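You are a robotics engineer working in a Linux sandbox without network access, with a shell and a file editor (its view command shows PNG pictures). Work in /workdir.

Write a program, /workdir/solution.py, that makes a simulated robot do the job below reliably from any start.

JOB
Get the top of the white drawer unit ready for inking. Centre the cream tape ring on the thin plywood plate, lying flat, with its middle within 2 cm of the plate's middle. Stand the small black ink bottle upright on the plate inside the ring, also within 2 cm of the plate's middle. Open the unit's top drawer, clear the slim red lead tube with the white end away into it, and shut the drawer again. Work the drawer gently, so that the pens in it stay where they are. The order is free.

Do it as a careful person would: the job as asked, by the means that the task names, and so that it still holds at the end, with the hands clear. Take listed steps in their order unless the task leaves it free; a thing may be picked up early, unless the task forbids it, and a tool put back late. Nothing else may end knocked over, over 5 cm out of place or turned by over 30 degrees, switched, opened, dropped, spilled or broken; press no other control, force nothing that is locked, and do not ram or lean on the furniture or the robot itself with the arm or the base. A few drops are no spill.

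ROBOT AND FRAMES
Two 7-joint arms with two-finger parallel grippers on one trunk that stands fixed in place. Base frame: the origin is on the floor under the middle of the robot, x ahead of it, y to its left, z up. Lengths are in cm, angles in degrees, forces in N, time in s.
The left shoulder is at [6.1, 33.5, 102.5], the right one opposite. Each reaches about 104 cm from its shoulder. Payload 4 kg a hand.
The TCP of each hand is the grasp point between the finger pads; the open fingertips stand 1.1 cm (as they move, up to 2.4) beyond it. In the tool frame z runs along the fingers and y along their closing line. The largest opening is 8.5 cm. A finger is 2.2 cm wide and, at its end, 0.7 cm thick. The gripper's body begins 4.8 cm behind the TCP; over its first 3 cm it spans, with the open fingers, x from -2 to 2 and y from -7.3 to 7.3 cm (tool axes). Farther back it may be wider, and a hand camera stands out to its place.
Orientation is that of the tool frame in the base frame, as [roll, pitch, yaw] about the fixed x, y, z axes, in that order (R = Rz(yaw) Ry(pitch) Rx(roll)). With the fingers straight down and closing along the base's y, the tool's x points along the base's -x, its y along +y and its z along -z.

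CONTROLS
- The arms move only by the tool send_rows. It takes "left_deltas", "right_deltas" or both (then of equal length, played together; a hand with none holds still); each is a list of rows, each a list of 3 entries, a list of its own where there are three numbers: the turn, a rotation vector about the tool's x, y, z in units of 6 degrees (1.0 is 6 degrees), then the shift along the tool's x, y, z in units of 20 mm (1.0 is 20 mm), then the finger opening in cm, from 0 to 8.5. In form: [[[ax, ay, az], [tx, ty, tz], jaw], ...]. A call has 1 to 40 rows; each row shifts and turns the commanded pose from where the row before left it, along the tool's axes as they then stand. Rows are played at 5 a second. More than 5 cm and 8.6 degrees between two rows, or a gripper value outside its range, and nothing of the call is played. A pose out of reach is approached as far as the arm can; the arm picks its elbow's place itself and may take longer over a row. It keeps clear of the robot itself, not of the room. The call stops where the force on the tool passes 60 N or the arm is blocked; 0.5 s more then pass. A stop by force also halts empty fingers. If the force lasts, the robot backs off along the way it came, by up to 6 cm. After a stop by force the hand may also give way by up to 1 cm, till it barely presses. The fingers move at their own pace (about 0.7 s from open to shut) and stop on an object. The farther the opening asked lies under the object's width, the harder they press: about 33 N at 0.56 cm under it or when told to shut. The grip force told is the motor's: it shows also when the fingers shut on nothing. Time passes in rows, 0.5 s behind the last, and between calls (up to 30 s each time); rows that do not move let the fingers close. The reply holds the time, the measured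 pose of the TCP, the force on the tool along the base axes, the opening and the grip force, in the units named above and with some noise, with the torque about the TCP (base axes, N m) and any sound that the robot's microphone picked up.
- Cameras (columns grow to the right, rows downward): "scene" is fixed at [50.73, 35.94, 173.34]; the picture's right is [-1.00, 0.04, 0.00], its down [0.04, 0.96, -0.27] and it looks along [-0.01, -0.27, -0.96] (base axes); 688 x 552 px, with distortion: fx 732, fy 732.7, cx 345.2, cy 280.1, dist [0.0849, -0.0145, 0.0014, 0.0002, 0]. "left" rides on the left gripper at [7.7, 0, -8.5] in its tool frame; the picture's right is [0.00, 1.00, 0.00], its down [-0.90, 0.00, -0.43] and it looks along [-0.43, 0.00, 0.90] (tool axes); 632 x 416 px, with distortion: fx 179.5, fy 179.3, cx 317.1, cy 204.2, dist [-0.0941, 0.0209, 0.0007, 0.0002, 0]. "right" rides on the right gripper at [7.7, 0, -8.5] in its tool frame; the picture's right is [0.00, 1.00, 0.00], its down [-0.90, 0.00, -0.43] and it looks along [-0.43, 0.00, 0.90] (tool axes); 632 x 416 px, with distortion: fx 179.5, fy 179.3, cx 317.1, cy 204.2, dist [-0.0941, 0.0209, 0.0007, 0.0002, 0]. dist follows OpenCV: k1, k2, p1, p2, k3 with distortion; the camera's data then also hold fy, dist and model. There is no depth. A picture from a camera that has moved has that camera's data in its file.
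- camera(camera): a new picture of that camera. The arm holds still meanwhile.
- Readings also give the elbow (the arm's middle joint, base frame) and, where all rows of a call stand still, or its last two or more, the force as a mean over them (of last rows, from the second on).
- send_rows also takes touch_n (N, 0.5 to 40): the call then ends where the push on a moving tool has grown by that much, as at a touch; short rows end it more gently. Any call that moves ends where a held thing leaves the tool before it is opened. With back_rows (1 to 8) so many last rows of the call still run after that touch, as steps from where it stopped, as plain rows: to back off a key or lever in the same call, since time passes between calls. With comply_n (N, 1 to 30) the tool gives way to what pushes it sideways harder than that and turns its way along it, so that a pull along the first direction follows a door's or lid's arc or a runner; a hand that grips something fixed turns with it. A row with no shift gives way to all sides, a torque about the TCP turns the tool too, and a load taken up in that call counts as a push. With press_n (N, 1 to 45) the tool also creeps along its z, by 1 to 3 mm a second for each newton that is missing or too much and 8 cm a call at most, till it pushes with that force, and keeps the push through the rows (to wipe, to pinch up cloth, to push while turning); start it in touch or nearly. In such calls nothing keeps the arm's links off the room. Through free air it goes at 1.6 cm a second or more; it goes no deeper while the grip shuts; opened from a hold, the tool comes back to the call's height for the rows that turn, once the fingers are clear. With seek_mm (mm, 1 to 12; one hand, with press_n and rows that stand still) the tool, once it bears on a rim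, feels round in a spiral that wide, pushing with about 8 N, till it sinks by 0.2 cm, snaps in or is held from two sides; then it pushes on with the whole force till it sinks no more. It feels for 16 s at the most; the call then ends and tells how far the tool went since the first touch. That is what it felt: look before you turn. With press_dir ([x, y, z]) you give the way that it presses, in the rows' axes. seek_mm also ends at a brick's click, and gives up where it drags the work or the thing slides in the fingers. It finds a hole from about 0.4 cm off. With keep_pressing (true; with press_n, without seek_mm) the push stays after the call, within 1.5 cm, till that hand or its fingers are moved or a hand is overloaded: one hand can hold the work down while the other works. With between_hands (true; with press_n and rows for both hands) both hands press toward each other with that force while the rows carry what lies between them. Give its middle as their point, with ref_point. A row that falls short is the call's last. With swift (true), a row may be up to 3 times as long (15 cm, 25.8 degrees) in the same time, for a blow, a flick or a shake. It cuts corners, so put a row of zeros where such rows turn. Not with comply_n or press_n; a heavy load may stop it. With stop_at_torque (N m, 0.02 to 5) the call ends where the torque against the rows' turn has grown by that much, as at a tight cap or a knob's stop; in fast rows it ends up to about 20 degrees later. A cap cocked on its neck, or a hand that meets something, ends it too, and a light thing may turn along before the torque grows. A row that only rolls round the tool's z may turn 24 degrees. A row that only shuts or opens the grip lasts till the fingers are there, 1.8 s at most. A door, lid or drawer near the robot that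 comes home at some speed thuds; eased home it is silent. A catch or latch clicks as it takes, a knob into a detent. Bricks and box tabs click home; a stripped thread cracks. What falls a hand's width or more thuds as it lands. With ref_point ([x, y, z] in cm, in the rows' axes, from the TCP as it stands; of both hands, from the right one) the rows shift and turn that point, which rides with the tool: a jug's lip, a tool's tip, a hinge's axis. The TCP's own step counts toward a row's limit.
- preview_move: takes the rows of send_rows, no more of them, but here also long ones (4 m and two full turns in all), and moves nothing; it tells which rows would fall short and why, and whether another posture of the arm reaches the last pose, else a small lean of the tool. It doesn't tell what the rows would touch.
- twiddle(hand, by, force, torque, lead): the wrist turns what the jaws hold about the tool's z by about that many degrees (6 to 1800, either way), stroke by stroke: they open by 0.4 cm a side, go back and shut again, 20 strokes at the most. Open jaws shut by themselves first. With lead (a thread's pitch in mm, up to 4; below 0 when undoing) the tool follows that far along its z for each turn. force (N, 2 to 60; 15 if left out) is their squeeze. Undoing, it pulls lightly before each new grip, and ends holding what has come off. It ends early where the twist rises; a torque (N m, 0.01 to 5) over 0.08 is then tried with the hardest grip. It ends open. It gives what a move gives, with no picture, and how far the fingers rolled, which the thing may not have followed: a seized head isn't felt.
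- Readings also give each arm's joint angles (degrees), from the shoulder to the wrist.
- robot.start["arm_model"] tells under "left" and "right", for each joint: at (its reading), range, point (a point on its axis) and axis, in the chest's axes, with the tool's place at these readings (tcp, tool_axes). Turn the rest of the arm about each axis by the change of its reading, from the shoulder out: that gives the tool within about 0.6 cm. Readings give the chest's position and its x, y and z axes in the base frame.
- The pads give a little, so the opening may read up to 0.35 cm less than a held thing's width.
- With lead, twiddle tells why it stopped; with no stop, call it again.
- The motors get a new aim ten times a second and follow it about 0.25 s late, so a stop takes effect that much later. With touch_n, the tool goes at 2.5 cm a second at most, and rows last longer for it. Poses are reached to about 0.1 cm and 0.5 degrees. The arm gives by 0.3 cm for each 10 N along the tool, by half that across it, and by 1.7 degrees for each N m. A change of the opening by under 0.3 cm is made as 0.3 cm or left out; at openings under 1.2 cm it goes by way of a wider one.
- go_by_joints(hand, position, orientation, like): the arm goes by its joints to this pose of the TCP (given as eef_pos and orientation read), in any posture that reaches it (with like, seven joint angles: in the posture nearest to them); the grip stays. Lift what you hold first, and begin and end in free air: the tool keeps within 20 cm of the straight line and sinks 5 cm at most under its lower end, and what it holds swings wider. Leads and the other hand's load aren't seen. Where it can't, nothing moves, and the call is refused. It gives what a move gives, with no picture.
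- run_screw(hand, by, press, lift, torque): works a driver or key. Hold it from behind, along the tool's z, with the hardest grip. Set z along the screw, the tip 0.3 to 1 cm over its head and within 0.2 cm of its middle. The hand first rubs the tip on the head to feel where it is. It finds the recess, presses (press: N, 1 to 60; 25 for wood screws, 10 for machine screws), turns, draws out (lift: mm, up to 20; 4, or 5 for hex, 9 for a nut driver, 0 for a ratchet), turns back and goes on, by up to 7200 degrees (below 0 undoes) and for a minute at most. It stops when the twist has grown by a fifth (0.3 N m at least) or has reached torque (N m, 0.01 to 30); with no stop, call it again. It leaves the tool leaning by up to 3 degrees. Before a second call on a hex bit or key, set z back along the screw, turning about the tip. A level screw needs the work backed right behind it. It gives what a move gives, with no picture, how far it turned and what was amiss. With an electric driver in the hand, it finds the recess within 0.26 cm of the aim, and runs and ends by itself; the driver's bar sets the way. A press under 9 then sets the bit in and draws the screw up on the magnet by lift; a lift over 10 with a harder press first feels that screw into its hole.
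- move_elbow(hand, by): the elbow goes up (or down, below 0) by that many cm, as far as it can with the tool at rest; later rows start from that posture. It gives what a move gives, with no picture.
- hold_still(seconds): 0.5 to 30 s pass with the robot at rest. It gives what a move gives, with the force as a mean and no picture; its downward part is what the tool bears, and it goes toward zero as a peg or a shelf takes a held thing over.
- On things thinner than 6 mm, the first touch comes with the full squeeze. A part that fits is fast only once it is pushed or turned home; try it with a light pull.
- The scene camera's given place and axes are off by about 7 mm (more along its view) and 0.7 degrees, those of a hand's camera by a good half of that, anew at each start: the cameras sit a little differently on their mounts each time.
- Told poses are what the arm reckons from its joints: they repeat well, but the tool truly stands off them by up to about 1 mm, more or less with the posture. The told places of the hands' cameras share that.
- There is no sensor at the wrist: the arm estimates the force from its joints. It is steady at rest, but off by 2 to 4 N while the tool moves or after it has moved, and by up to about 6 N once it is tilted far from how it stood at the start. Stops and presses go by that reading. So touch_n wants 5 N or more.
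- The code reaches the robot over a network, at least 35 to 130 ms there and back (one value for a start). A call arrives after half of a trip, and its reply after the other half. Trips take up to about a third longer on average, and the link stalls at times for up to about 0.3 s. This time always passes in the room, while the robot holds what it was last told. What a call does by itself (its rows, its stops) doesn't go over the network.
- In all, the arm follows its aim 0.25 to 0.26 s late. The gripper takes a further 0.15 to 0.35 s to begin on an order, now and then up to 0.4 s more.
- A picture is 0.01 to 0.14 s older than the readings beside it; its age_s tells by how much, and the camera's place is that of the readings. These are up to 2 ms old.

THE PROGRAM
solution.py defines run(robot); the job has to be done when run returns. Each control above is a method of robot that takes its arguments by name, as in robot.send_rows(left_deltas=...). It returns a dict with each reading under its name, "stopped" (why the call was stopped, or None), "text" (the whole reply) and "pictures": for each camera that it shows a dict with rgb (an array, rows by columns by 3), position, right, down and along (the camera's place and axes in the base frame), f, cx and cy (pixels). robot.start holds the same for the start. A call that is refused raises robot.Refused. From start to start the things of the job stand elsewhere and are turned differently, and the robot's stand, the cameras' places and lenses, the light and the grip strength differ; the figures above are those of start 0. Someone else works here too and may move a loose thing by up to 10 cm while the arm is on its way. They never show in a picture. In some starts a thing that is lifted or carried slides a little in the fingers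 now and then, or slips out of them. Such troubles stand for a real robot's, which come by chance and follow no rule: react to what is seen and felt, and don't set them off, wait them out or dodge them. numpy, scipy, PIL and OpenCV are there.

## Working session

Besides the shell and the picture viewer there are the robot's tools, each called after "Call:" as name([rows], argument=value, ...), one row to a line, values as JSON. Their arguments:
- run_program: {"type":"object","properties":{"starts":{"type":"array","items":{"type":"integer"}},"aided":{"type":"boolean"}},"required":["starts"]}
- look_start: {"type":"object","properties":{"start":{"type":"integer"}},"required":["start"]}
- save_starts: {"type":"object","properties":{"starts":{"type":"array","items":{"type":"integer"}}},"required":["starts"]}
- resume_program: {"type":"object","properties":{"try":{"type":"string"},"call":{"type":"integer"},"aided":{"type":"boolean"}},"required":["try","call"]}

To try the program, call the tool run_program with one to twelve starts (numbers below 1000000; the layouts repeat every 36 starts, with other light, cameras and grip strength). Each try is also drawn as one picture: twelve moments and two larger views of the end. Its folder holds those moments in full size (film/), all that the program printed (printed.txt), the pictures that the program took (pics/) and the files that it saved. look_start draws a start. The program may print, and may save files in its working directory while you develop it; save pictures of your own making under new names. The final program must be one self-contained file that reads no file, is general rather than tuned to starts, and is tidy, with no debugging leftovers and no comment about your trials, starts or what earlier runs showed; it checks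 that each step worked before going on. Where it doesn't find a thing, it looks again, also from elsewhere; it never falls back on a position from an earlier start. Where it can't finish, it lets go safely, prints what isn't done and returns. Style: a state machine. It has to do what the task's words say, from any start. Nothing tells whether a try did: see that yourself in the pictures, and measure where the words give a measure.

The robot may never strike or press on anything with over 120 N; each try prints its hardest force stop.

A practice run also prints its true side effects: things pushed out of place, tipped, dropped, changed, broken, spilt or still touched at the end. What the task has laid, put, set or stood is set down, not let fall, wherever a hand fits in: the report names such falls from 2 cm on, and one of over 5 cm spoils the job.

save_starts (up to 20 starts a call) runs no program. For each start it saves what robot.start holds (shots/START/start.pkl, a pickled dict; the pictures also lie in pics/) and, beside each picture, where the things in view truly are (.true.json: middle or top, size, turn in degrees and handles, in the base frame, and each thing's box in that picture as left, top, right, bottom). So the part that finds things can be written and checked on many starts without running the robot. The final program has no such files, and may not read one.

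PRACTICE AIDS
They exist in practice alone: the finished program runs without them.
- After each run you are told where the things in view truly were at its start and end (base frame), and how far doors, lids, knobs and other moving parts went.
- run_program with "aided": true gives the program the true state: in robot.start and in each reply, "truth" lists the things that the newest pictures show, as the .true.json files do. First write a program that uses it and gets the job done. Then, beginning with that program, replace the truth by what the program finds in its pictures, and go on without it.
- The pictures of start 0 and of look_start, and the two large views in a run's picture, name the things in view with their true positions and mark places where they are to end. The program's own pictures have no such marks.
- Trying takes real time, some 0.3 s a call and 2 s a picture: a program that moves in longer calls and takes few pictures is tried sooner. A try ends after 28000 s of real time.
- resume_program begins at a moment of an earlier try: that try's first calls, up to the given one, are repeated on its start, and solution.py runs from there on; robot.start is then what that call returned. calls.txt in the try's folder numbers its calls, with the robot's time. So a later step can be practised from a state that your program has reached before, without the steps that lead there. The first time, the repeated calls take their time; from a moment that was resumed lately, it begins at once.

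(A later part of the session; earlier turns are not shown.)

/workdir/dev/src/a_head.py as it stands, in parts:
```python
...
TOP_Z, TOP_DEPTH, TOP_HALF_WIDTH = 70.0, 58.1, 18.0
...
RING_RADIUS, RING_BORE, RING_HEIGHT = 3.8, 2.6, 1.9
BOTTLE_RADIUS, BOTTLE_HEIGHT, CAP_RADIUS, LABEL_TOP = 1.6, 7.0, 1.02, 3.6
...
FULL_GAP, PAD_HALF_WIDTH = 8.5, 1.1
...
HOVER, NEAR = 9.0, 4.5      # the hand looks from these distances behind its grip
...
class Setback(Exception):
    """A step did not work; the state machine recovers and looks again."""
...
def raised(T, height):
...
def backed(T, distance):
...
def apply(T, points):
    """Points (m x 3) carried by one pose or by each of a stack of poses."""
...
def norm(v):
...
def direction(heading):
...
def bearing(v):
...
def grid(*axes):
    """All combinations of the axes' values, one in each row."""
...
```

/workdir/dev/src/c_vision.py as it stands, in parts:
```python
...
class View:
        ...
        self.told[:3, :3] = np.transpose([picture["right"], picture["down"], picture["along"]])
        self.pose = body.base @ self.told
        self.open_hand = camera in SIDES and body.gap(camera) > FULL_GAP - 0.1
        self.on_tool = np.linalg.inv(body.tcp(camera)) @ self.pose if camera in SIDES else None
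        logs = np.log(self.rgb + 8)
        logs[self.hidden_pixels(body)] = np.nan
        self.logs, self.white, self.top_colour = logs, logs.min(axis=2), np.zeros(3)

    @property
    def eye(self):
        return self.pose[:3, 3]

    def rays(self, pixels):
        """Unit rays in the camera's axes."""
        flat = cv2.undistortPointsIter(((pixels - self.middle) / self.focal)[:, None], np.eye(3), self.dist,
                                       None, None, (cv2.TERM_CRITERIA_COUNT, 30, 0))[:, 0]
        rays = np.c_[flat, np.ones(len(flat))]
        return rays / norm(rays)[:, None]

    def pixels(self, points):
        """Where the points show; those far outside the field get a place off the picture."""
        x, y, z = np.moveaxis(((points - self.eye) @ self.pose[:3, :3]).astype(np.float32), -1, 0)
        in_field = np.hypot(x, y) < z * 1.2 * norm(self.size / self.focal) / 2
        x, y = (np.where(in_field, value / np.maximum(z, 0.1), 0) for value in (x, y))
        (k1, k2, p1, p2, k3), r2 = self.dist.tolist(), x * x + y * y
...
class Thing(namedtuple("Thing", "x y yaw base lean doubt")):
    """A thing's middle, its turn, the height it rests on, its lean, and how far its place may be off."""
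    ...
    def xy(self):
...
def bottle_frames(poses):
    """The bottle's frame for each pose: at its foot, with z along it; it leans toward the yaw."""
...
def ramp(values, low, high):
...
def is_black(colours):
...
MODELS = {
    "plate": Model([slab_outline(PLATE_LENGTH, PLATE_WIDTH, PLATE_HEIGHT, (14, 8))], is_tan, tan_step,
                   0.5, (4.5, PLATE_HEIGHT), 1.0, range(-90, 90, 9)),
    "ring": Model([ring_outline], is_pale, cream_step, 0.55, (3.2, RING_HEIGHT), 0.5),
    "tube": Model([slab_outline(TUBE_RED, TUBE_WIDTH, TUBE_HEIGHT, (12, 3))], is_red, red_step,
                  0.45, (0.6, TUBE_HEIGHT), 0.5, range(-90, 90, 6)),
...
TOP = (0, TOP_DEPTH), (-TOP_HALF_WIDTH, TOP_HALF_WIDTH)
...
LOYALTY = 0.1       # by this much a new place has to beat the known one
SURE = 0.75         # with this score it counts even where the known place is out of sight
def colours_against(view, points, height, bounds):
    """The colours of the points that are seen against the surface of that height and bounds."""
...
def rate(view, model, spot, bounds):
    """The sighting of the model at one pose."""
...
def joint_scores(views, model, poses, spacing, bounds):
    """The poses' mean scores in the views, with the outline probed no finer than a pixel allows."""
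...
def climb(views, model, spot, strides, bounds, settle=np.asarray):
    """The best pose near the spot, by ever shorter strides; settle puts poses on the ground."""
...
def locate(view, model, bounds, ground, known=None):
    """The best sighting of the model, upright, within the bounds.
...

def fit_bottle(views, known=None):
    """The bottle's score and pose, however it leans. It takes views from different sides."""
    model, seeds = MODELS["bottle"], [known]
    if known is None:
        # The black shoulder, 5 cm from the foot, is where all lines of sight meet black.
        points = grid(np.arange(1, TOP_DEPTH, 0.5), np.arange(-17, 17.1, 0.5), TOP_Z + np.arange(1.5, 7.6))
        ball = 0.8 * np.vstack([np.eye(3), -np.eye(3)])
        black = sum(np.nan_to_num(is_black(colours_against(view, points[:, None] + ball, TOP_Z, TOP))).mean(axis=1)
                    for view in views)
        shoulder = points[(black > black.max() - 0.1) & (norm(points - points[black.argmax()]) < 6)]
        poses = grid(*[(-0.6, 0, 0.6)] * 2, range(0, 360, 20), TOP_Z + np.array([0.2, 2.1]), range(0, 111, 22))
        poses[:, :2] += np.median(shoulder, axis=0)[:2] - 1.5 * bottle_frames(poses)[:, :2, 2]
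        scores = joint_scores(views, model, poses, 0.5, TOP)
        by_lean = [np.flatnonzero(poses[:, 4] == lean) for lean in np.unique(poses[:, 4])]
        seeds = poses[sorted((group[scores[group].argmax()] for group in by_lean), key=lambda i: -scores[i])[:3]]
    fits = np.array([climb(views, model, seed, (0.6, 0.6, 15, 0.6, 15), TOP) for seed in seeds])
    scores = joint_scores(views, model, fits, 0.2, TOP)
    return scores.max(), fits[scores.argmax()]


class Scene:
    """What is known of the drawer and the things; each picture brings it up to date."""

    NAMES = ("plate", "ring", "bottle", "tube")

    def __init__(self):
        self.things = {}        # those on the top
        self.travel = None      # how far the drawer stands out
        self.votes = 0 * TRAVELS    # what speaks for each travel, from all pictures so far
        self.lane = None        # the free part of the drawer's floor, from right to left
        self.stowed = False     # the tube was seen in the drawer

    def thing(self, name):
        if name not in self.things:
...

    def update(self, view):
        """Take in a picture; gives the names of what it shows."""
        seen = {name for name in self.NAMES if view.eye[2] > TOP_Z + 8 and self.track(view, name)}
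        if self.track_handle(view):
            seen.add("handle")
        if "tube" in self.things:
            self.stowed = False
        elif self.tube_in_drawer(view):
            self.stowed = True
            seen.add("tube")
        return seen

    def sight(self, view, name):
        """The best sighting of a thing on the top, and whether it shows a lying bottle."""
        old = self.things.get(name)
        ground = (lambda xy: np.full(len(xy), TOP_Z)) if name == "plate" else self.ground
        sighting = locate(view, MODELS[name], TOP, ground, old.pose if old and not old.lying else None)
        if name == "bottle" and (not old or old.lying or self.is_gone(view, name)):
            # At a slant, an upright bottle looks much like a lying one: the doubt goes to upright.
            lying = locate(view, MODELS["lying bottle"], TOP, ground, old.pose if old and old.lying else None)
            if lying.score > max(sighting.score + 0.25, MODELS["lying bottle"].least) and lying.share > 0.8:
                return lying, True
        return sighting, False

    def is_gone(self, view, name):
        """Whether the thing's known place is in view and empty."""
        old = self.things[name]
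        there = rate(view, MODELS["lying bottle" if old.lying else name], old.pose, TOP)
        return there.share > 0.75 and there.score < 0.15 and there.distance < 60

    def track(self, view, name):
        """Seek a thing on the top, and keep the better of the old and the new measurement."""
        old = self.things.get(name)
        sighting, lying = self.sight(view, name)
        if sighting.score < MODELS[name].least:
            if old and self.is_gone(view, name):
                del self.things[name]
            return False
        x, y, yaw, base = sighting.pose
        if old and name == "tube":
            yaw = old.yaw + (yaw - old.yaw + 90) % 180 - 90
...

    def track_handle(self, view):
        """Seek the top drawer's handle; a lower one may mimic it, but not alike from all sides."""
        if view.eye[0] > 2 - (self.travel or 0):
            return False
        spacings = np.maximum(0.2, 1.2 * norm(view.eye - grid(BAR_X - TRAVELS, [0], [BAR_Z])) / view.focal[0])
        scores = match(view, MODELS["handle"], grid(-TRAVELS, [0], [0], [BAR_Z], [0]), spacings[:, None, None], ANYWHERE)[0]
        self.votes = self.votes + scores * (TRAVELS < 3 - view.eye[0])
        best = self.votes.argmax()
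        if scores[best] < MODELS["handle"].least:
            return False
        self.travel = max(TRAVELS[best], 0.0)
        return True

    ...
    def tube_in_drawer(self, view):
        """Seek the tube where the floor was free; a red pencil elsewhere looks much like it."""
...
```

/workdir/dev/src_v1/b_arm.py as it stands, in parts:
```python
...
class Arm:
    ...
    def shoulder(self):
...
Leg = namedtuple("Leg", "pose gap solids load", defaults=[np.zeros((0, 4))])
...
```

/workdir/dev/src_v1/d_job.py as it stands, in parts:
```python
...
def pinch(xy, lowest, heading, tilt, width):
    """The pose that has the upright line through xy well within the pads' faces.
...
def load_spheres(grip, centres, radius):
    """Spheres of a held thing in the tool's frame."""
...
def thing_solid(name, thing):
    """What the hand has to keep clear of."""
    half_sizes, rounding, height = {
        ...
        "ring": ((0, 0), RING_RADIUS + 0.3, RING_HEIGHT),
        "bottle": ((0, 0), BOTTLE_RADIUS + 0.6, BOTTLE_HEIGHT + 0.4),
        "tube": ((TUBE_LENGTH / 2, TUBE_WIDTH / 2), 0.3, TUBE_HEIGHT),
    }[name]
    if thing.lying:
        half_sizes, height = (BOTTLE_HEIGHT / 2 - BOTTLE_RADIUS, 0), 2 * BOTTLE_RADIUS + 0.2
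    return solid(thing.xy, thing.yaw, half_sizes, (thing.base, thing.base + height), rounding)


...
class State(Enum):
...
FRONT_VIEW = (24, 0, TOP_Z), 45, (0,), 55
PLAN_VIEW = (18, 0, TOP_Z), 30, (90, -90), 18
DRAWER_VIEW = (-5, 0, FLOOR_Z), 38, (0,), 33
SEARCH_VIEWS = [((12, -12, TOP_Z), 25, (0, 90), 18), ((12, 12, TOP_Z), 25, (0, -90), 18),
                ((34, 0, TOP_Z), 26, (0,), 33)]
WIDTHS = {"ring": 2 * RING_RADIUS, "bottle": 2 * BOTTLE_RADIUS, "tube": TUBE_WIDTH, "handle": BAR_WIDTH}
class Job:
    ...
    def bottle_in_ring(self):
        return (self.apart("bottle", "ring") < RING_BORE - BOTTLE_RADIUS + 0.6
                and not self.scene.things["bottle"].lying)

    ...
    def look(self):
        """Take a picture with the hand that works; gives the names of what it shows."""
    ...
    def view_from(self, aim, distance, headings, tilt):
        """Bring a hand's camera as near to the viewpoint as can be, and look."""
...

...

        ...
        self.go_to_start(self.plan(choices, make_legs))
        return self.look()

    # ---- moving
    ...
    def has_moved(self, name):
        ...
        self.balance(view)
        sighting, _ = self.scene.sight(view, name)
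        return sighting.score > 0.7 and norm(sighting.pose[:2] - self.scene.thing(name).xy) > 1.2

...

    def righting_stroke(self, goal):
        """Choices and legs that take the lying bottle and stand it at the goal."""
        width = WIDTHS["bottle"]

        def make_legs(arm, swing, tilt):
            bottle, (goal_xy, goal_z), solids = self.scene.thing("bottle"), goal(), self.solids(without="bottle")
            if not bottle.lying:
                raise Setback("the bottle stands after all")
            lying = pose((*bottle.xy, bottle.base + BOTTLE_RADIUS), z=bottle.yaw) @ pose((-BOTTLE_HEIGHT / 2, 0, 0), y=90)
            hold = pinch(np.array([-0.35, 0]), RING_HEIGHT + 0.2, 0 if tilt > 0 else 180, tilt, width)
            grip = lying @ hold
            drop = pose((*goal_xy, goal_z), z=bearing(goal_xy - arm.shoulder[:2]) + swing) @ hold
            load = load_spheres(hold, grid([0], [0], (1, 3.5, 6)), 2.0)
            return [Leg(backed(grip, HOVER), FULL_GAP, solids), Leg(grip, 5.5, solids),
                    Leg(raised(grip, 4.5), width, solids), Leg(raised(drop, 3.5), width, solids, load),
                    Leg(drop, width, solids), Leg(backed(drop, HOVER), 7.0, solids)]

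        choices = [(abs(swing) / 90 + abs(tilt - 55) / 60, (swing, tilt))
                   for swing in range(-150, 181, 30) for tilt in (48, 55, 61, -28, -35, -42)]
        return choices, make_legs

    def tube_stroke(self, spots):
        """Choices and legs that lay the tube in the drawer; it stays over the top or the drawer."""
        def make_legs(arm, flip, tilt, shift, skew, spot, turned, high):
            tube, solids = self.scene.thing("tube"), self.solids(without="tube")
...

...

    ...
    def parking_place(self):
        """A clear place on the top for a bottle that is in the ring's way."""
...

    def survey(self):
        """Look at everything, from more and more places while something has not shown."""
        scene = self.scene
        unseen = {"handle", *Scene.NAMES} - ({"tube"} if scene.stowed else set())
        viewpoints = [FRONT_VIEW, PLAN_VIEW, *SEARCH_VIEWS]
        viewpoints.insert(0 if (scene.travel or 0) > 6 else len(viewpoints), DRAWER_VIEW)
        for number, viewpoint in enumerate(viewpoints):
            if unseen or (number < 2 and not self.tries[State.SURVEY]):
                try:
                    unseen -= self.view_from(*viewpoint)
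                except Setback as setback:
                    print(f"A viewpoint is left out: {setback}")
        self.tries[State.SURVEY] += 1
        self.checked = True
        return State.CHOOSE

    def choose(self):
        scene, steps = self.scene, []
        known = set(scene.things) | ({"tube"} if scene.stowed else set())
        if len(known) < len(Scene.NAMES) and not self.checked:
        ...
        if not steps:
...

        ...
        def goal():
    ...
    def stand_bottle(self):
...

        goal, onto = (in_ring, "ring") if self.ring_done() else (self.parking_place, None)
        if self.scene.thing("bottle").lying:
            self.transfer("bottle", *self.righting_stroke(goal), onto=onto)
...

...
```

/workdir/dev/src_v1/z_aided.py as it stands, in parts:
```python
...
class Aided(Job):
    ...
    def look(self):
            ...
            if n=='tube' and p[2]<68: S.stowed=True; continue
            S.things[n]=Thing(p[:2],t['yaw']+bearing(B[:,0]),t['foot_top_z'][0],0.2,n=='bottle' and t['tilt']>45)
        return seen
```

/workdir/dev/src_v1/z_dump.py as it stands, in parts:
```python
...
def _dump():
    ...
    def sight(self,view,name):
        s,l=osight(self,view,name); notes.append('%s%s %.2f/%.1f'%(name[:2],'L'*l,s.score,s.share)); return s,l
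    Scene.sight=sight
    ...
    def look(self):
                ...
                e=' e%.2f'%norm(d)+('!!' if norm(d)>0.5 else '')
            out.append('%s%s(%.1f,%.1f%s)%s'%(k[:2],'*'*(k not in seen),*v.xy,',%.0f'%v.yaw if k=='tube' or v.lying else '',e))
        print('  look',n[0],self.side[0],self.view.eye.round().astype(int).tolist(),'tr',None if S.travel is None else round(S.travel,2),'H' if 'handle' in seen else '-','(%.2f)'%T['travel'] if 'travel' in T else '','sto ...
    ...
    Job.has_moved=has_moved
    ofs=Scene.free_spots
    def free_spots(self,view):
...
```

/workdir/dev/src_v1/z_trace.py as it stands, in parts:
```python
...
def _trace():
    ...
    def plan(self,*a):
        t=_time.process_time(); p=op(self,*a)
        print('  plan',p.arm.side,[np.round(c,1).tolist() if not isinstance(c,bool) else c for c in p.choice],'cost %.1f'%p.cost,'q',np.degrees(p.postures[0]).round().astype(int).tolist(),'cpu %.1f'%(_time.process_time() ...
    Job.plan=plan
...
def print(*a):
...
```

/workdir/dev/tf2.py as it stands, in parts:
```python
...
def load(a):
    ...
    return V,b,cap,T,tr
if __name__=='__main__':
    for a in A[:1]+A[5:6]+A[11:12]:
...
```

```bash
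cd /workdir/dev; cat > tf3.py <<'E'
from tf2 import *
import tf2
def truepose(b,cap):
    ax=(cap-b)/norm(cap-b); mid=b+0.2*ax; foot=b-3.3*ax; lean=np.degrees(np.arccos(ax[2]))
    p=np.array([*mid[:2],bearing(ax),0,lean]); p[3]=foot[2]-bottle_frames(p[None])[0,2,3]; return p
def ends(p): return apply(bottle_frames(p[None])[0],[[0,0,0],[0,0,7]])
def skin_scores(view,poses):
    """surface samples facing the camera"""
    fr=bottle_frames(poses); ax=fr[:,None,:3,2]; to=view.eye-fr[:,None,:3,3]-3.5*ax; to/=norm(to)[...,None]
    across=np.cross(to,ax)+1e-9; sl=norm(across)[...,None]; across/=sl; front=np.cross(ax,across)
    h=np.repeat([0.3,0.8,4.0,4.6,5.8,6.6],3)[:,None]; r=np.repeat([1.55,1.55,1.55,1.4,1.0,1.0],3)[:,None]; a=np.tile(np.radians([-35,0,35]),6)[:,None]
    pts=fr[:,None,:3,3]+h*ax+r*(np.cos(a)*front+np.sin(a)*across)
    return np.nan_to_num(is_black(colours_against(view,pts,TOP_Z,TOP))).mean(axis=1)
base=MODELS['bottle']
footm=base._replace(outlines=base.outlines[:1]); topm=base._replace(outlines=base.outlines[1:])
JS=joint_scores
def js(views,model,poses,spacing,bounds):
    if model=='A': return JS(views,base,poses,spacing,bounds)
    if model=='B': return JS(views,footm,poses,spacing,bounds)
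    if model=='C': return (JS(views,footm,poses,spacing,bounds)+JS(views,topm,poses,spacing,bounds))/2
    if model=='D': return 0.7*JS(views,footm,poses,spacing,bounds)+0.3*np.mean([skin_scores(v,poses) for v in views],axis=0)
import vt
vt.joint_scores=js
def fit(views,model):
    points = grid(np.arange(1, TOP_DEPTH, 0.5), np.arange(-17, 17.1, 0.5), TOP_Z + np.arange(1.5, 7.6))
    ball = 0.8 * np.vstack([np.eye(3), -np.eye(3)])
    black = sum(np.nan_to_num(is_black(colours_against(view, points[:, None] + ball, TOP_Z, TOP))).mean(axis=1) for view in views)
    sh = np.median(points[(black > black.max() - 0.1) & (norm(points - points[black.argmax()]) < 6)],axis=0)
    poses = grid(*[np.arange(-3,3.1,1.0)] * 2, range(0, 360, 24), TOP_Z + np.array([0.2, 2.1]), (0,55,72,90,108))
    poses=poses[(poses[:,4]>0)|(poses[:,2]==0)]
    poses[:, :2] += sh[:2]
    scores = js(views, model, poses, 0.6, TOP); seeds=[]
    E=apply(bottle_frames(poses),[[0,0,0],[0,0,7]])
    for _ in range(6):
        i=scores.argmax(); seeds.append(poses[i]); scores=np.where(norm(E-E[i]).max(axis=1)<2.5,-1,scores)
    fits = np.array([climb(views, model, seed, (0.6, 0.6, 12, 0.6, 12), TOP) for seed in seeds])
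    s=js(views,model,fits,0.2,TOP); return s.max(),fits[s.argmax()]
def one(a):
    V,b,cap,T,tr=load(a); tp=truepose(b,cap); out=f'{a[0][4:]}{a[1]} L{tp[4]:.0f}'.ljust(26)
    for m in sys.argv[1]:
        t0=time.process_time()
        loc=climb(V,m,tp,(0.6,0.6,12,0.6,12),TOP); sl=js(V,m,loc[None],0.2,TOP)[0]
        sg,g=fit(V,m)
        up=max((climb(V,m,np.array([*g[:2],0,z,0]),(1.2,1.2,0,0,0),TOP) for z in(70,70.4,72.3)),key=lambda p:js(V,m,p[None],0.2,TOP)[0]); su=js(V,m,up[None],0.2,TOP)[0]
        out+=f' |{m} loc {sl:.2f} e{norm(ends(loc)-ends(tp)).max():.1f} glob {sg:.2f} e{norm(ends(g)-ends(tp)).max():.1f} up {su:.2f}'
    return out+' cpu %.1f'%(time.process_time()-t0)
if __name__=='__main__':
    from multiprocessing import Pool
    for x in Pool(2).imap(one,A): print(x,flush=True)
E
python tf3.py ABCD
```

```text
start9(9, 10) L59          |A loc 0.71 e0.4 glob 0.71 e0.4 up 0.37 |B loc 0.69 e0.3 glob 0.69 e0.2 up 0.25 |C loc 0.66 e0.4 glob 0.66 e0.4 up 0.29 |D loc 0.79 e0.4 glob 0.78 e0.4 up 0.36 cpu 1.7
start9(10, 11) L59         |A loc 0.72 e0.3 glob 0.72 e0.3 up 0.39 |B loc 0.69 e0.3 glob 0.70 e0.2 up 0.27 |C loc 0.66 e0.2 glob 0.66 e0.4 up 0.33 |D loc 0.79 e0.4 glob 0.79 e0.4 up 0.36 cpu 1.7
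start9(14, 15) L60         |A loc 0.65 e0.4 glob 0.74 e2.0 up 0.53 |B loc 0.66 e1.3 glob 0.69 e2.1 up 0.49 |C loc 0.61 e0.5 glob 0.65 e2.0 up 0.44 |D loc 0.71 e0.5 glob 0.73 e2.0 up 0.48 cpu 1.6
start9(19, 20, 21) L60     |A loc 0.66 e0.8 glob 0.67 e1.8 up 0.35 |B loc 0.65 e1.3 glob 0.65 e1.7 up 0.25 |C loc 0.58 e1.3 glob 0.59 e1.1 up 0.25 |D loc 0.71 e0.9 glob 0.69 e0.4 up 0.40 cpu 2.5
start9(20, 21) L60         |A loc 0.68 e1.7 glob 0.70 e1.9 up 0.33 |B loc 0.56 e0.6 glob 0.67 e1.9 up 0.25 |C loc 0.54 e0.8 glob 0.55 e0.5 up 0.25 |D loc 0.63 e0.9 glob 0.63 e1.9 up 0.38 cpu 1.6
start9(24, 25) L90         |A loc 0.64 e0.1 glob 0.65 e0.2 up 0.38 |B loc 0.75 e1.4 glob 0.73 e1.3 up 0.30 |C loc 0.65 e1.5 glob 0.59 e1.4 up 0.25 |D loc 0.72 e0.3 glob 0.68 e0.2 up 0.34 cpu 1.6
start9(29, 30) L90         |A loc 0.61 e0.6 glob 0.65 e9.4 up 0.32 |B loc 0.61 e0.6 glob 0.61 e9.4 up 0.31 |C loc 0.47 e0.6 glob 0.53 e9.5 up 0.21 |D loc 0.71 e0.5 glob 0.71 e0.5 up 0.32 cpu 1.7
start9(24, 30) L90         |A loc 0.72 e0.7 glob 0.72 e0.7 up 0.23 |B loc 0.72 e0.7 glob 0.72 e0.7 up 0.23 |C loc 0.56 e0.6 glob 0.57 e0.6 up 0.19 |D loc 0.79 e0.6 glob 0.79 e0.5 up 0.25 cpu 1.6
start0(9, 10) L0           |A loc 0.83 e0.0 glob 0.84 e0.1 up 0.83 |B loc 0.79 e0.4 glob 0.79 e0.4 up 0.71 |C loc 0.80 e0.4 glob 0.80 e0.4 up 0.76 |D loc 0.84 e0.4 glob 0.85 e0.4 up 0.79 cpu 1.6
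start0(10, 11, 12) L0      |A loc 0.66 e0.1 glob 0.51 e3.7 up 0.65 |B loc 0.59 e0.2 glob 0.61 e0.1 up 0.60 |C loc 0.61 e0.2 glob 0.61 e0.2 up 0.62 |D loc 0.72 e0.2 glob 0.73 e0.0 up 0.72 cpu 2.3
start1(9, 10) L0           |A loc 0.69 e0.2 glob 0.67 e0.1 up 0.67 |B loc 0.65 e0.5 glob 0.65 e0.5 up 0.61 |C loc 0.65 e0.2 glob 0.65 e0.2 up 0.64 |D loc 0.74 e0.5 glob 0.74 e0.6 up 0.70 cpu 1.5
start20(9, 10) L0          |A loc 0.89 e0.4 glob 0.88 e0.3 up 0.86 |B loc 0.87 e0.2 glob 0.87 e0.3 up 0.83 |C loc 0.88 e0.3 glob 0.88 e0.2 up 0.85 |D loc 0.91 e0.3 glob 0.92 e0.2 up 0.89 cpu 1.9
start37(20, 21) L0         |A loc 0.67 e0.7 glob 0.67 e0.7 up 0.59 |B loc 0.51 e0.7 glob 0.49 e0.7 up 0.44 |C loc 0.58 e0.7 glob 0.58 e0.7 up 0.51 |D loc 0.53 e0.8 glob 0.55 e1.3 up 0.48 cpu 1.9
start47(19, 20) L0         |A loc 0.74 e0.6 glob 0.73 e0.6 up 0.52 |B loc 0.52 e0.6 glob 0.54 e0.5 up 0.48 |C loc 0.58 e0.7 glob 0.59 e0.6 up 0.51 |D loc 0.59 e0.5 glob 0.54 e5.6 up 0.57 cpu 1.8
start47(36, 37) L0         |A loc 0.88 e1.2 glob 0.88 e1.2 up 0.80 |B loc 0.75 e1.1 glob 0.76 e1.3 up 0.57 |C loc 0.73 e1.0 glob 0.74 e1.0 up 0.68 |D loc 0.77 e1.1 glob 0.79 e1.1 up 0.63 cpu 1.8
start42(19, 20) L0         |A loc 0.79 e0.6 glob 0.78 e0.7 up 0.71 |B loc 0.54 e0.7 glob 0.61 e0.8 up 0.46 |C loc 0.64 e0.7 glob 0.66 e0.6 up 0.58 |D loc 0.63 e0.8 glob 0.65 e0.9 up 0.53 cpu 1.9
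start66(20, 21) L0         |A loc 0.70 e0.2 glob 0.71 e0.3 up 0.67 |B loc 0.66 e0.6 glob 0.66 e0.6 up 0.50 |C loc 0.67 e1.6 glob 0.66 e0.7 up 0.56 |D loc 0.70 e0.6 glob 0.70 e1.5 up 0.60 cpu 1.9
start56(18, 19) L0         |A loc 0.66 e1.1 glob 0.65 e1.2 up 0.49 |B loc 0.43 e0.5 glob 0.46 e0.4 up 0.39 |C loc 0.53 e0.7 glob 0.52 e5.3 up 0.43 |D loc 0.53 e0.4 glob 0.57 e0.5 up 0.52 cpu 1.8
start43(17, 18) L0         |A loc 0.93 e0.3 glob 0.93 e0.3 up 0.93 |B loc 0.85 e0.9 glob 0.85 e0.9 up 0.78 |C loc 0.84 e0.4 glob 0.86 e0.2 up 0.85 |D loc 0.88 e0.9 glob 0.89 e0.9 up 0.79 cpu 1.8
start55(1, 2) L0           |A loc 0.84 e0.2 glob 0.84 e0.2 up 0.83 |B loc 0.67 e0.5 glob 0.67 e0.4 up 0.66 |C loc 0.75 e0.3 glob 0.75 e0.3 up 0.74 |D loc 0.77 e0.5 glob 0.77 e0.3 up 0.76 cpu 1.8
```

```bash
cd /workdir/dev; python - <<'E'
p='src/c_vision.py'; s=open(p).read()
a=s.index('def fit_bottle'); b=s.index('class Scene:')
s=s[:a]+'''def fit_bottle(views, known=None):
    """The bottle's score and pose, however it leans. It takes views from different sides."""
    model = MODELS["bottle"]
    points = grid(np.arange(1, TOP_DEPTH, 0.5), np.arange(-17, 17.1, 0.5), TOP_Z + np.arange(1.5, 7.6))
    balls = points[:, None] + 0.8 * np.vstack([np.eye(3), -np.eye(3)])
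    black = sum(np.nan_to_num(is_black(colours_against(view, balls, TOP_Z, TOP))).mean(axis=1) for view in views)
    blot = points[(black > black.max() - 0.1) & (norm(points - points[black.argmax()]) < 6)]
    poses = grid(*(middle + np.arange(-3, 4) for middle in np.median(blot, axis=0)[:2]),
                 range(0, 360, 24), TOP_Z + np.array([0.2, 0.2 + RING_HEIGHT]), (0, 55, 72, 90, 108))
    scores = joint_scores(views, model, poses, 0.6, TOP)
    ends = apply(bottle_frames(poses), grid([0], [0], (0, BOTTLE_HEIGHT)))
    seeds = [] if known is None else [known]
    for _ in range(6):
        seeds.append(poses[scores.argmax()])
        scores = np.where(norm(ends - ends[scores.argmax()]).max(axis=1) < 2.5, -1, scores)
    fits = np.array([climb(views, model, seed, (0.6, 0.6, 12, 0.6, 12), TOP) for seed in seeds])
    scores = joint_scores(views, model, fits, 0.2, TOP)
    # The plainer pose is preferred: upright rather than leaning, on the ground rather than raised.
    best = np.argmax(scores - LOYALTY * (ramp(np.abs(fits[:, 4]), 20, 40) + ramp(fits[:, 3] - TOP_Z, 0.5, 1.5)))
    return scores[best], fits[best]


'''+s[b:]
s=s.replace('''    @property
    def pose(self):
        return np.array(self[:5])
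''','''    @property
    def pose(self):
        return np.array(self[:5])

    @property
    def askew(self):
        """Whether it has fallen over or stands on the ring's wall."""
        return self.lean != 0 or self.base > TOP_Z + 1.4
''')
s=s.replace('''        self.stowed = False     # the tube was seen in the drawer
''','''        self.stowed = False     # the tube was seen in the drawer
        self.views = []         # the latest pictures of the top
''')
a=s.index('    def update(self, view):'); b=s.index('    def track_handle')
s=s[:a]+'''    def update(self, view):
        """Take in a picture; gives the names of what it shows."""
        seen = set()
        if view.eye[2] > TOP_Z + 8:
            self.views = self.views[-2:] + [view]
            seen = {name for name in self.NAMES if self.track(view, name)}
        if self.track_handle(view):
            seen.add("handle")
        if "tube" in self.things:
            self.stowed = False
        elif self.tube_in_drawer(view):
            self.stowed = True
            seen.add("tube")
        return seen

    def sight(self, view, name):
        """The best sighting of a thing that stands or lies properly on the top."""
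        old = self.things.get(name)
        ground = (lambda xy: np.full(len(xy), TOP_Z)) if name == "plate" else self.ground
        return locate(view, MODELS[name], TOP, ground, old.pose if old else None)

    def is_gone(self, view, name):
        """Whether the thing's known place is in view and empty."""
        there = rate(view, MODELS[name], self.things[name].pose, TOP)
        return there.share > 0.75 and there.score < 0.15 and there.distance < 60

    def track(self, view, name):
        """Seek a thing on the top, and keep the better of the old and the new measurement."""
        old = self.things.get(name)
        if old and old.askew:
            return self.gauge_bottle()
        sighting = self.sight(view, name)
        if sighting.score < MODELS[name].least:
            if old and self.is_gone(view, name):
                del self.things[name]
            return False
        new = Thing(*sighting.pose, doubt=0.012 * sighting.distance / min(sighting.score, 0.9))
        if old and name == "tube":
            new = new._replace(yaw=old.yaw + (new.yaw - old.yaw + 90) % 180 - 90)
        shift = norm(new.xy - old.xy) if old else np.inf
        if old and shift > 2 * max(new.doubt, old.doubt) and sighting.score < SURE and not self.is_gone(view, name):
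            return False
        if shift > 1.5 * new.doubt or new.doubt < old.doubt:
            self.things[name] = new
        return True

    def gauge_bottle(self):
        """Fit the bottle to the latest pictures together: one alone cannot tell whether it is askew."""
        if len(self.views) < 2:
            return False
        old = self.things.get("bottle")
        score, (x, y, yaw, base, lean) = fit_bottle(self.views, old.pose if old else None)
        if score < MODELS["bottle"].least:
            return False
        new = Thing(x, y, yaw + 180 * (lean < 0), base, abs(lean) if abs(lean) > 30 else 0, doubt=1.0)
        if new.askew:
            self.things["bottle"] = new
        elif not old or old.askew or norm(new.xy - old.xy) > 2:
            self.things["bottle"] = new._replace(base=self.ground(new.xy[None])[0])
        return True

'''+s[b:]
open(p,'w').write(s)

p='src/d_job.py'; s=open(p).read()
s=s.replace('''        "bottle": ((0, 0), BOTTLE_RADIUS + 0.6, BOTTLE_HEIGHT + 0.4),''','''        "bottle": ((BOTTLE_HEIGHT / 2 * direction(thing.lean)[1], 0), BOTTLE_RADIUS + 0.6, BOTTLE_HEIGHT + 0.4),''')
s=s.replace('''    if thing.lying:
        half_sizes, height = (BOTTLE_HEIGHT / 2 - BOTTLE_RADIUS, 0), 2 * BOTTLE_RADIUS + 0.2
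''','')
s=s.replace('not self.scene.things["bottle"].lying','not self.scene.things["bottle"].askew')
s=s.replace('sighting, _ = self.scene.sight','sighting = self.scene.sight')
s=s.replace('''            if thing.lying:
                raise Setback("the bottle lies on its side")''','''            if thing.lean:
                raise Setback("the bottle has fallen over")''')
a=s.index('    def righting_stroke'); b=s.index('    def tube_stroke')
s=s[:a]+'''    def righting_stroke(self, goal):
        """Choices and legs that stand the fallen bottle at the goal, or else lay it down handier."""
        width = WIDTHS["bottle"]

        def make_legs(arm, swing, tilt, lowest, laid):
            bottle, solids = self.scene.thing("bottle"), self.solids(without="bottle")
            if not bottle.lean:
                raise Setback("the bottle stands after all")
            goal_xy, goal_z = self.parking_place() if laid else goal()
            heading = bearing(goal_xy - arm.shoulder[:2]) + swing + 180 * laid
            hold = pinch(np.array([-0.35, 0]), lowest, 0 if tilt > 0 else 180, tilt, width)
            grip, drop = bottle_frames(np.array([bottle.pose, [*goal_xy, heading, goal_z, 90 * laid]])) @ hold
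            load = load_spheres(hold, grid([0], [0], (1, 3.5, 6)), 2.0)
            return [Leg(backed(grip, HOVER), FULL_GAP, solids), Leg(grip, 5.5, solids),
                    Leg(raised(grip, 4.5), width, solids), Leg(raised(drop, 3.5), width, solids, load),
                    Leg(drop, width, solids), Leg(backed(drop, HOVER), 6.0, solids)]

        stood = itertools.product(range(-150, 181, 30), (48, 55, 61, -28, -35, -42), (2.2, 3.0), [False])
        laid = itertools.product(range(-75, 76, 25), (75, 90, 110, 125, -75, -90, -110, -125), (2.2, 3.0), [True])
        choices = [(abs(swing) / 90 + abs(tilt - 55) / 60 + lowest - 2.2 + 5 * lay, (swing, tilt, lowest, lay))
                   for swing, tilt, lowest, lay in (*stood, *laid)]
        return choices, make_legs

'''+s[b:]
a=s.index('    def survey(self):'); b=s.index('    def choose(self):')
s=s[:a]+'''    def survey(self):
        """Look at everything from two sides, and from more while something has not shown."""
        scene = self.scene
        scene.views = []
        unseen = {"handle", *Scene.NAMES} - ({"tube"} if scene.stowed else set())
        usual = [DRAWER_VIEW] * ((scene.travel or 0) > 6) + [FRONT_VIEW, PLAN_VIEW]
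        for number, viewpoint in enumerate(usual + SEARCH_VIEWS, start=1):
            try:
                unseen -= self.view_from(*viewpoint)
            except Setback as setback:
                print(f"A viewpoint is left out: {setback}")
            if number >= len(usual) and scene.gauge_bottle():
                unseen.discard("bottle")
            if number >= len(usual) and not unseen:
                break
        self.checked = True
        return State.CHOOSE

'''+s[b:]
s=s.replace('if self.scene.thing("bottle").lying:','if self.scene.thing("bottle").lean:')
s=s.replace('''                ((34, 0, TOP_Z), 26, (0,), 33)]''','''                ((34, 0, TOP_Z), 26, (0,), 33), DRAWER_VIEW]''')
open(p,'w').write(s)

p='src/z_dump.py'; s=open(p).read()
s=s.replace("s,l=osight(self,view,name); notes.append('%s%s %.2f/%.1f'%(name[:2],'L'*l,s.score,s.share)); return s,l","s=osight(self,view,name); notes.append('%s %.2f/%.1f'%(name[:2],s.score,s.share)); return s")
s=s.replace("',%.0f'%v.yaw if k=='tube' or v.lying else ''","',%.0f'%v.yaw if k=='tube' else ',%.0f,%.1f,L%.0f'%v[2:5] if v.askew else ''")
s=s.replace("    ofs=Scene.free_spots","""    global fit_bottle
    ofit=fit_bottle
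    def fit_bottle(views,known=None):
        sc,p=ofit(views,known); print('  fit',len(views),'%.2f'%sc,p.round(1).tolist()); return sc,p
    ofs=Scene.free_spots""")
open(p,'w').write(s)
p='src/z_aided.py'; s=open(p).read()
s=s.replace("Thing(p[:2],t['yaw']+bearing(B[:,0]),t['foot_top_z'][0],0.2,n=='bottle' and t['tilt']>45)","Thing(*p[:2],t['yaw']+bearing(B[:,0]),t['foot_top_z'][0],0,0.2)")
s=s.replace("        self.look()\n        return State.SURVEY","        self.scene.gauge_bottle=lambda:True\n        self.look()\n        return State.SURVEY")
open(p,'w').write(s)
E
grep -n "lying" src/*.py
cat > tf.py <<'E'
from tf2 import *
def truepose(b,cap):
    ax=(cap-b)/norm(cap-b); mid=b+0.2*ax; foot=b-3.3*ax; lean=np.degrees(np.arccos(ax[2]))
    p=np.array([*mid[:2],bearing(ax),0,lean]); p[3]=foot[2]-bottle_frames(p[None])[0,2,3]; return p
def ends(p): return apply(bottle_frames(p[None])[0],[[0,0,0],[0,0,7]])
def one(a):
    V,b,cap,T,tr=load(a); tp=truepose(b,cap); S=Scene(); t0=time.process_time()
    for v in V: S.update(v)
    old=S.things.get('bottle'); ok=S.gauge_bottle(); n=S.things.get('bottle')
    return f'{a[0][4:]}{a[1]} true {tp.round(1)} old {old and old.pose.round(1)} ok {ok} new {n and n.pose.round(1)} e{norm(ends(n.pose)-ends(tp)).max() if n else 99:.1f} cpu {time.process_time()-t0:.1f}'
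if __name__=='__main__':
    from multiprocessing import Pool
    for x in Pool(2).imap(one,A): print(x,flush=True)
E
python tf.py
```

```text
start9(9, 10) true [28.7  5.8 47.3 70.2 59.1] old [29.2  6.5  0.  70.4  0. ] ok True new [28.6  5.8 45.6 70.5 64. ] e0.4 cpu 4.2
start9(10, 11) true [28.7  5.8 47.3 70.2 59.1] old [27.6  6.1  0.  70.4  0. ] ok True new [28.5  5.8 46.  70.4 60.2] e0.3 cpu 4.2
start9(14, 15) true [28.2  6.4  9.4 70.3 59.8] old [27.8  6.4  0.  70.4  0. ] ok True new [27.8  6.4  0.  70.4  0. ] e4.0 cpu 4.0
start9(19, 20, 21) true [28.   6.8  9.4 70.3 59.8] old [29.1  7.6  0.  70.4  0. ] ok True new [28.   6.9  9.4 70.9 70.5] e0.8 cpu 6.3
start9(20, 21) true [28.   6.8  9.4 70.3 59.8] old None ok True new [27.7  6.6 13.9 71.8 79.2] e1.9 cpu 3.8
start9(24, 25) true [ 18.9 -11.1  -4.2  70.   90. ] old [20.7 -9.   0.  70.   0. ] ok True new [ 18.9 -11.2  -4.   70.2  92.2] e0.2 cpu 3.8
start9(29, 30) true [ 18.9 -11.1  -4.2  70.   90. ] old [13.3 -9.5  0.  70.   0. ] ok True new [ 16.7 -10.1 177.2  70.4  80.3] e9.4 cpu 3.8
start9(24, 30) true [ 18.9 -11.1  -4.2  70.   90. ] old [13.3 -9.5  0.  70.   0. ] ok True new [ 19.1 -11.2  -4.8  69.9  95. ] e0.7 cpu 3.9
start0(9, 10) true [25.8  3.3  0.  72.3  0. ] old [29.7  4.7  0.  70.4  0. ] ok True new [ 25.8   3.3 278.1  72.3   0. ] e0.0 cpu 3.7
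start0(10, 11, 12) true [25.8  3.3  0.  72.3  0. ] old [26.4  5.6  0.  70.4  0. ] ok True new [ 25.9   3.5 226.2  72.    0. ] e0.4 cpu 5.7
start1(9, 10) true [23.1  0.5  0.  70.   0. ] old [23.1  0.6  0.  70.   0. ] ok True new [23.1  0.6  0.  70.   0. ] e0.1 cpu 3.9
start20(9, 10) true [21.4 -1.2  0.  70.   0. ] old [21.3 -1.2  0.  70.   0. ] ok True new [21.3 -1.2  0.  70.   0. ] e0.1 cpu 3.7
start37(20, 21) true [27.3  5.1  0.  70.4  0. ] old [27.3  5.1  0.  70.4  0. ] ok True new [27.3  5.1  0.  70.4  0. ] e0.0 cpu 3.6
start47(19, 20) true [27.5  4.8  0.  70.4  0. ] old [27.7  5.1  0.  70.4  0. ] ok True new [27.7  5.1  0.  70.4  0. ] e0.3 cpu 3.7
start47(36, 37) true [27.5  4.8  0.  70.4  0. ] old [27.5  5.   0.  70.4  0. ] ok True new [27.5  5.   0.  70.4  0. ] e0.2 cpu 3.8
start42(19, 20) true [27.3  5.1  0.  70.4  0. ] old [27.5  5.   0.  70.4  0. ] ok True new [27.5  5.   0.  70.4  0. ] e0.3 cpu 3.5
start66(20, 21) true [27.2  4.9  0.  70.4  0. ] old [27.3  5.1  0.  70.4  0. ] ok True new [27.3  5.1  0.  70.4  0. ] e0.1 cpu 3.7
start56(18, 19) true [27.3  4.9  0.  70.4  0. ] old [27.3  5.   0.  70.4  0. ] ok True new [27.3  5.   0.  70.4  0. ] e0.1 cpu 3.6
start43(17, 18) true [ 12.7 -11.9   0.   70.    0. ] old [ 12.8 -12.    0.   70.    0. ] ok True new [ 12.8 -12.    0.   70.    0. ] e0.1 cpu 3.9
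start55(1, 2) true [ 12.2 -12.    0.   70.    0. ] old [ 12.2 -12.    0.   70.    0. ] ok True new [ 12.2 -12.    0.   70.    0. ] e0.1 cpu 3.6
```

```bash
cd /workdir/dev; cat > tf4.py <<'E'
from tf import *
import vt
def one(a):
    V,b,cap,T,tr=load(a); tp=truepose(b,cap); S=Scene()
    for v in V: S.update(v)
    old=S.things.get('bottle'); got=[]; oc=vt.climb
    def cl(*x):
        r=oc(*x); got.append(r); return r
    vt.climb=cl; fit_bottle(V,old.pose if old else None); vt.climb=oc
    out=f'{a} L{tp[4]:.0f}'
    rows=[]
    for g in got:
        sc=[joint_scores([v],MODELS['bottle'],g[None],0.2,TOP)[0] for v in V]; rows.append((np.mean(sc),f' | L{abs(g[4]):.0f} z{g[3]:.1f} e{norm(ends(g)-ends(tp)).max():.1f} '+'/'.join('%.2f'%x for x in sc),abs(g[4])<30))
    rows.sort(reverse=True)
    return out+''.join([r[1] for r in rows if r[2]][:1])+' ||'+''.join([r[1] for r in rows if not r[2]][:3])
if __name__=='__main__':
    from multiprocessing import Pool
    for x in Pool(2).imap(one,A): print(x,flush=True)
E
python tf4.py
```

```text
('011_start9', (9, 10)) L59 | L14 z70.7 e5.1 0.56/0.34 || | L64 z70.5 e0.4 0.87/0.55 | L94 z72.1 e2.2 0.86/0.49 | L82 z72.0 e2.4 0.67/0.63
('011_start9', (10, 11)) L59 | L14 z71.1 e5.3 0.29/0.58 || | L60 z70.4 e0.3 0.56/0.87 | L82 z72.1 e2.5 0.66/0.75 | L82 z72.1 e2.5 0.66/0.75
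('011_start9', (14, 15)) L60 | L0 z69.0 e5.3 0.68/0.65 || | L82 z71.9 e1.9 0.78/0.67 | L83 z71.9 e2.0 0.77/0.68 | L63 z70.4 e0.3 0.90/0.39
('011_start9', (19, 20, 21)) L60 | L12 z68.9 e4.2 0.63/0.21/0.47 || | L79 z71.7 e1.8 0.67/0.54/0.81 | L71 z70.9 e0.8 0.82/0.40/0.77 | L103 z71.9 e2.9 0.55/0.27/0.69
('011_start9', (20, 21)) L60 | L18 z69.5 e4.4 0.34/0.29 || | L79 z71.8 e1.9 0.55/0.83 | L79 z71.7 e1.8 0.54/0.83 | L76 z71.4 e1.4 0.47/0.79
('011_start9', (24, 25)) L90 | L2 z69.4 e6.0 0.14/0.65 || | L92 z70.2 e0.2 0.81/0.50 | L95 z69.3 e1.2 0.47/0.70 | L69 z69.6 e5.9 0.45/0.67
('011_start9', (29, 30)) L90 | L23 z70.4 e10.5 0.00/0.58 || | L80 z70.4 e9.4 0.59/0.72 | L121 z69.1 e4.0 0.36/0.85 | L86 z69.0 e7.1 0.52/0.68
('011_start9', (24, 30)) L90 | L19 z70.8 e11.5 -0.00/0.59 || | L95 z69.9 e0.7 0.92/0.52 | L119 z69.1 e3.9 0.49/0.85 | L79 z69.3 e9.0 0.38/0.68
('011_start0', (9, 10)) L0 | L0 z72.3 e0.1 0.79/0.90 || | L39 z72.1 e2.7 0.54/0.89 | L51 z71.3 e5.6 0.24/0.90 | L67 z72.1 e5.1 0.35/0.20
('011_start0', (10, 11, 12)) L0 | L13 z72.0 e1.0 0.81/0.64/0.67 || | L51 z73.0 e3.7 0.45/0.55/0.54 | L43 z72.1 e3.0 0.18/0.54/0.51 | L104 z71.4 e8.0 0.26/0.45/0.44
('011_start1', (9, 10)) L0 | L1 z69.9 e0.2 0.62/0.75 || | L71 z71.4 e4.8 0.45/0.78 | L56 z70.4 e3.8 0.45/0.74 | L71 z70.9 e5.5 0.54/0.65
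('011_start20', (9, 10)) L0 | L4 z69.8 e0.4 0.87/0.91 || | L51 z70.1 e3.6 0.54/0.88 | L73 z71.9 e5.1 0.48/0.85 | L102 z72.6 e6.3 0.46/0.78
('010_start37', (20, 21)) L0 | L7 z70.3 e0.7 0.54/0.80 || | L72 z71.9 e4.8 0.29/0.81 | L78 z72.9 e5.5 0.36/0.70 | L58 z70.8 e5.1 0.50/0.46
('010_start47', (19, 20)) L0 | L7 z70.4 e0.6 0.55/0.92 || | L71 z72.3 e5.8 0.38/0.92 | L57 z71.1 e3.9 0.17/0.93 | L97 z73.2 e5.9 0.29/0.75
('010_start47', (36, 37)) L0 | L9 z70.1 e1.1 0.91/0.84 || | L130 z72.3 e7.9 0.75/0.71 | L59 z71.3 e4.5 0.90/0.40 | L56 z71.3 e4.7 0.91/0.36
('010_start42', (19, 20)) L0 | L8 z70.3 e0.6 0.70/0.79 || | L56 z70.1 e4.7 0.31/0.91 | L77 z72.8 e5.5 0.41/0.73 | L77 z72.7 e5.6 0.42/0.71
('010_start66', (20, 21)) L0 | L0 z70.6 e0.3 0.81/0.62 || | L63 z71.7 e4.7 0.39/0.66 | L64 z71.8 e4.9 0.39/0.64 | L49 z72.3 e4.2 0.52/0.43
('010_start56', (18, 19)) L0 | L14 z70.3 e1.0 0.66/0.63 || | L65 z71.8 e5.2 0.61/0.62 | L52 z69.8 e4.4 0.32/0.78 | L77 z72.1 e5.9 0.35/0.61
('010_start43', (17, 18)) L0 | L1 z69.9 e0.3 0.93/0.93 || | L77 z71.4 e4.8 0.53/0.91 | L39 z69.2 e3.3 0.63/0.77 | L56 z70.0 e3.4 0.52/0.88
('010_start55', (1, 2)) L0 | L3 z69.9 e0.2 0.86/0.81 || | L71 z71.2 e4.8 0.87/0.47 | L63 z71.3 e4.6 0.73/0.52 | L31 z70.2 e2.2 0.54/0.70
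```

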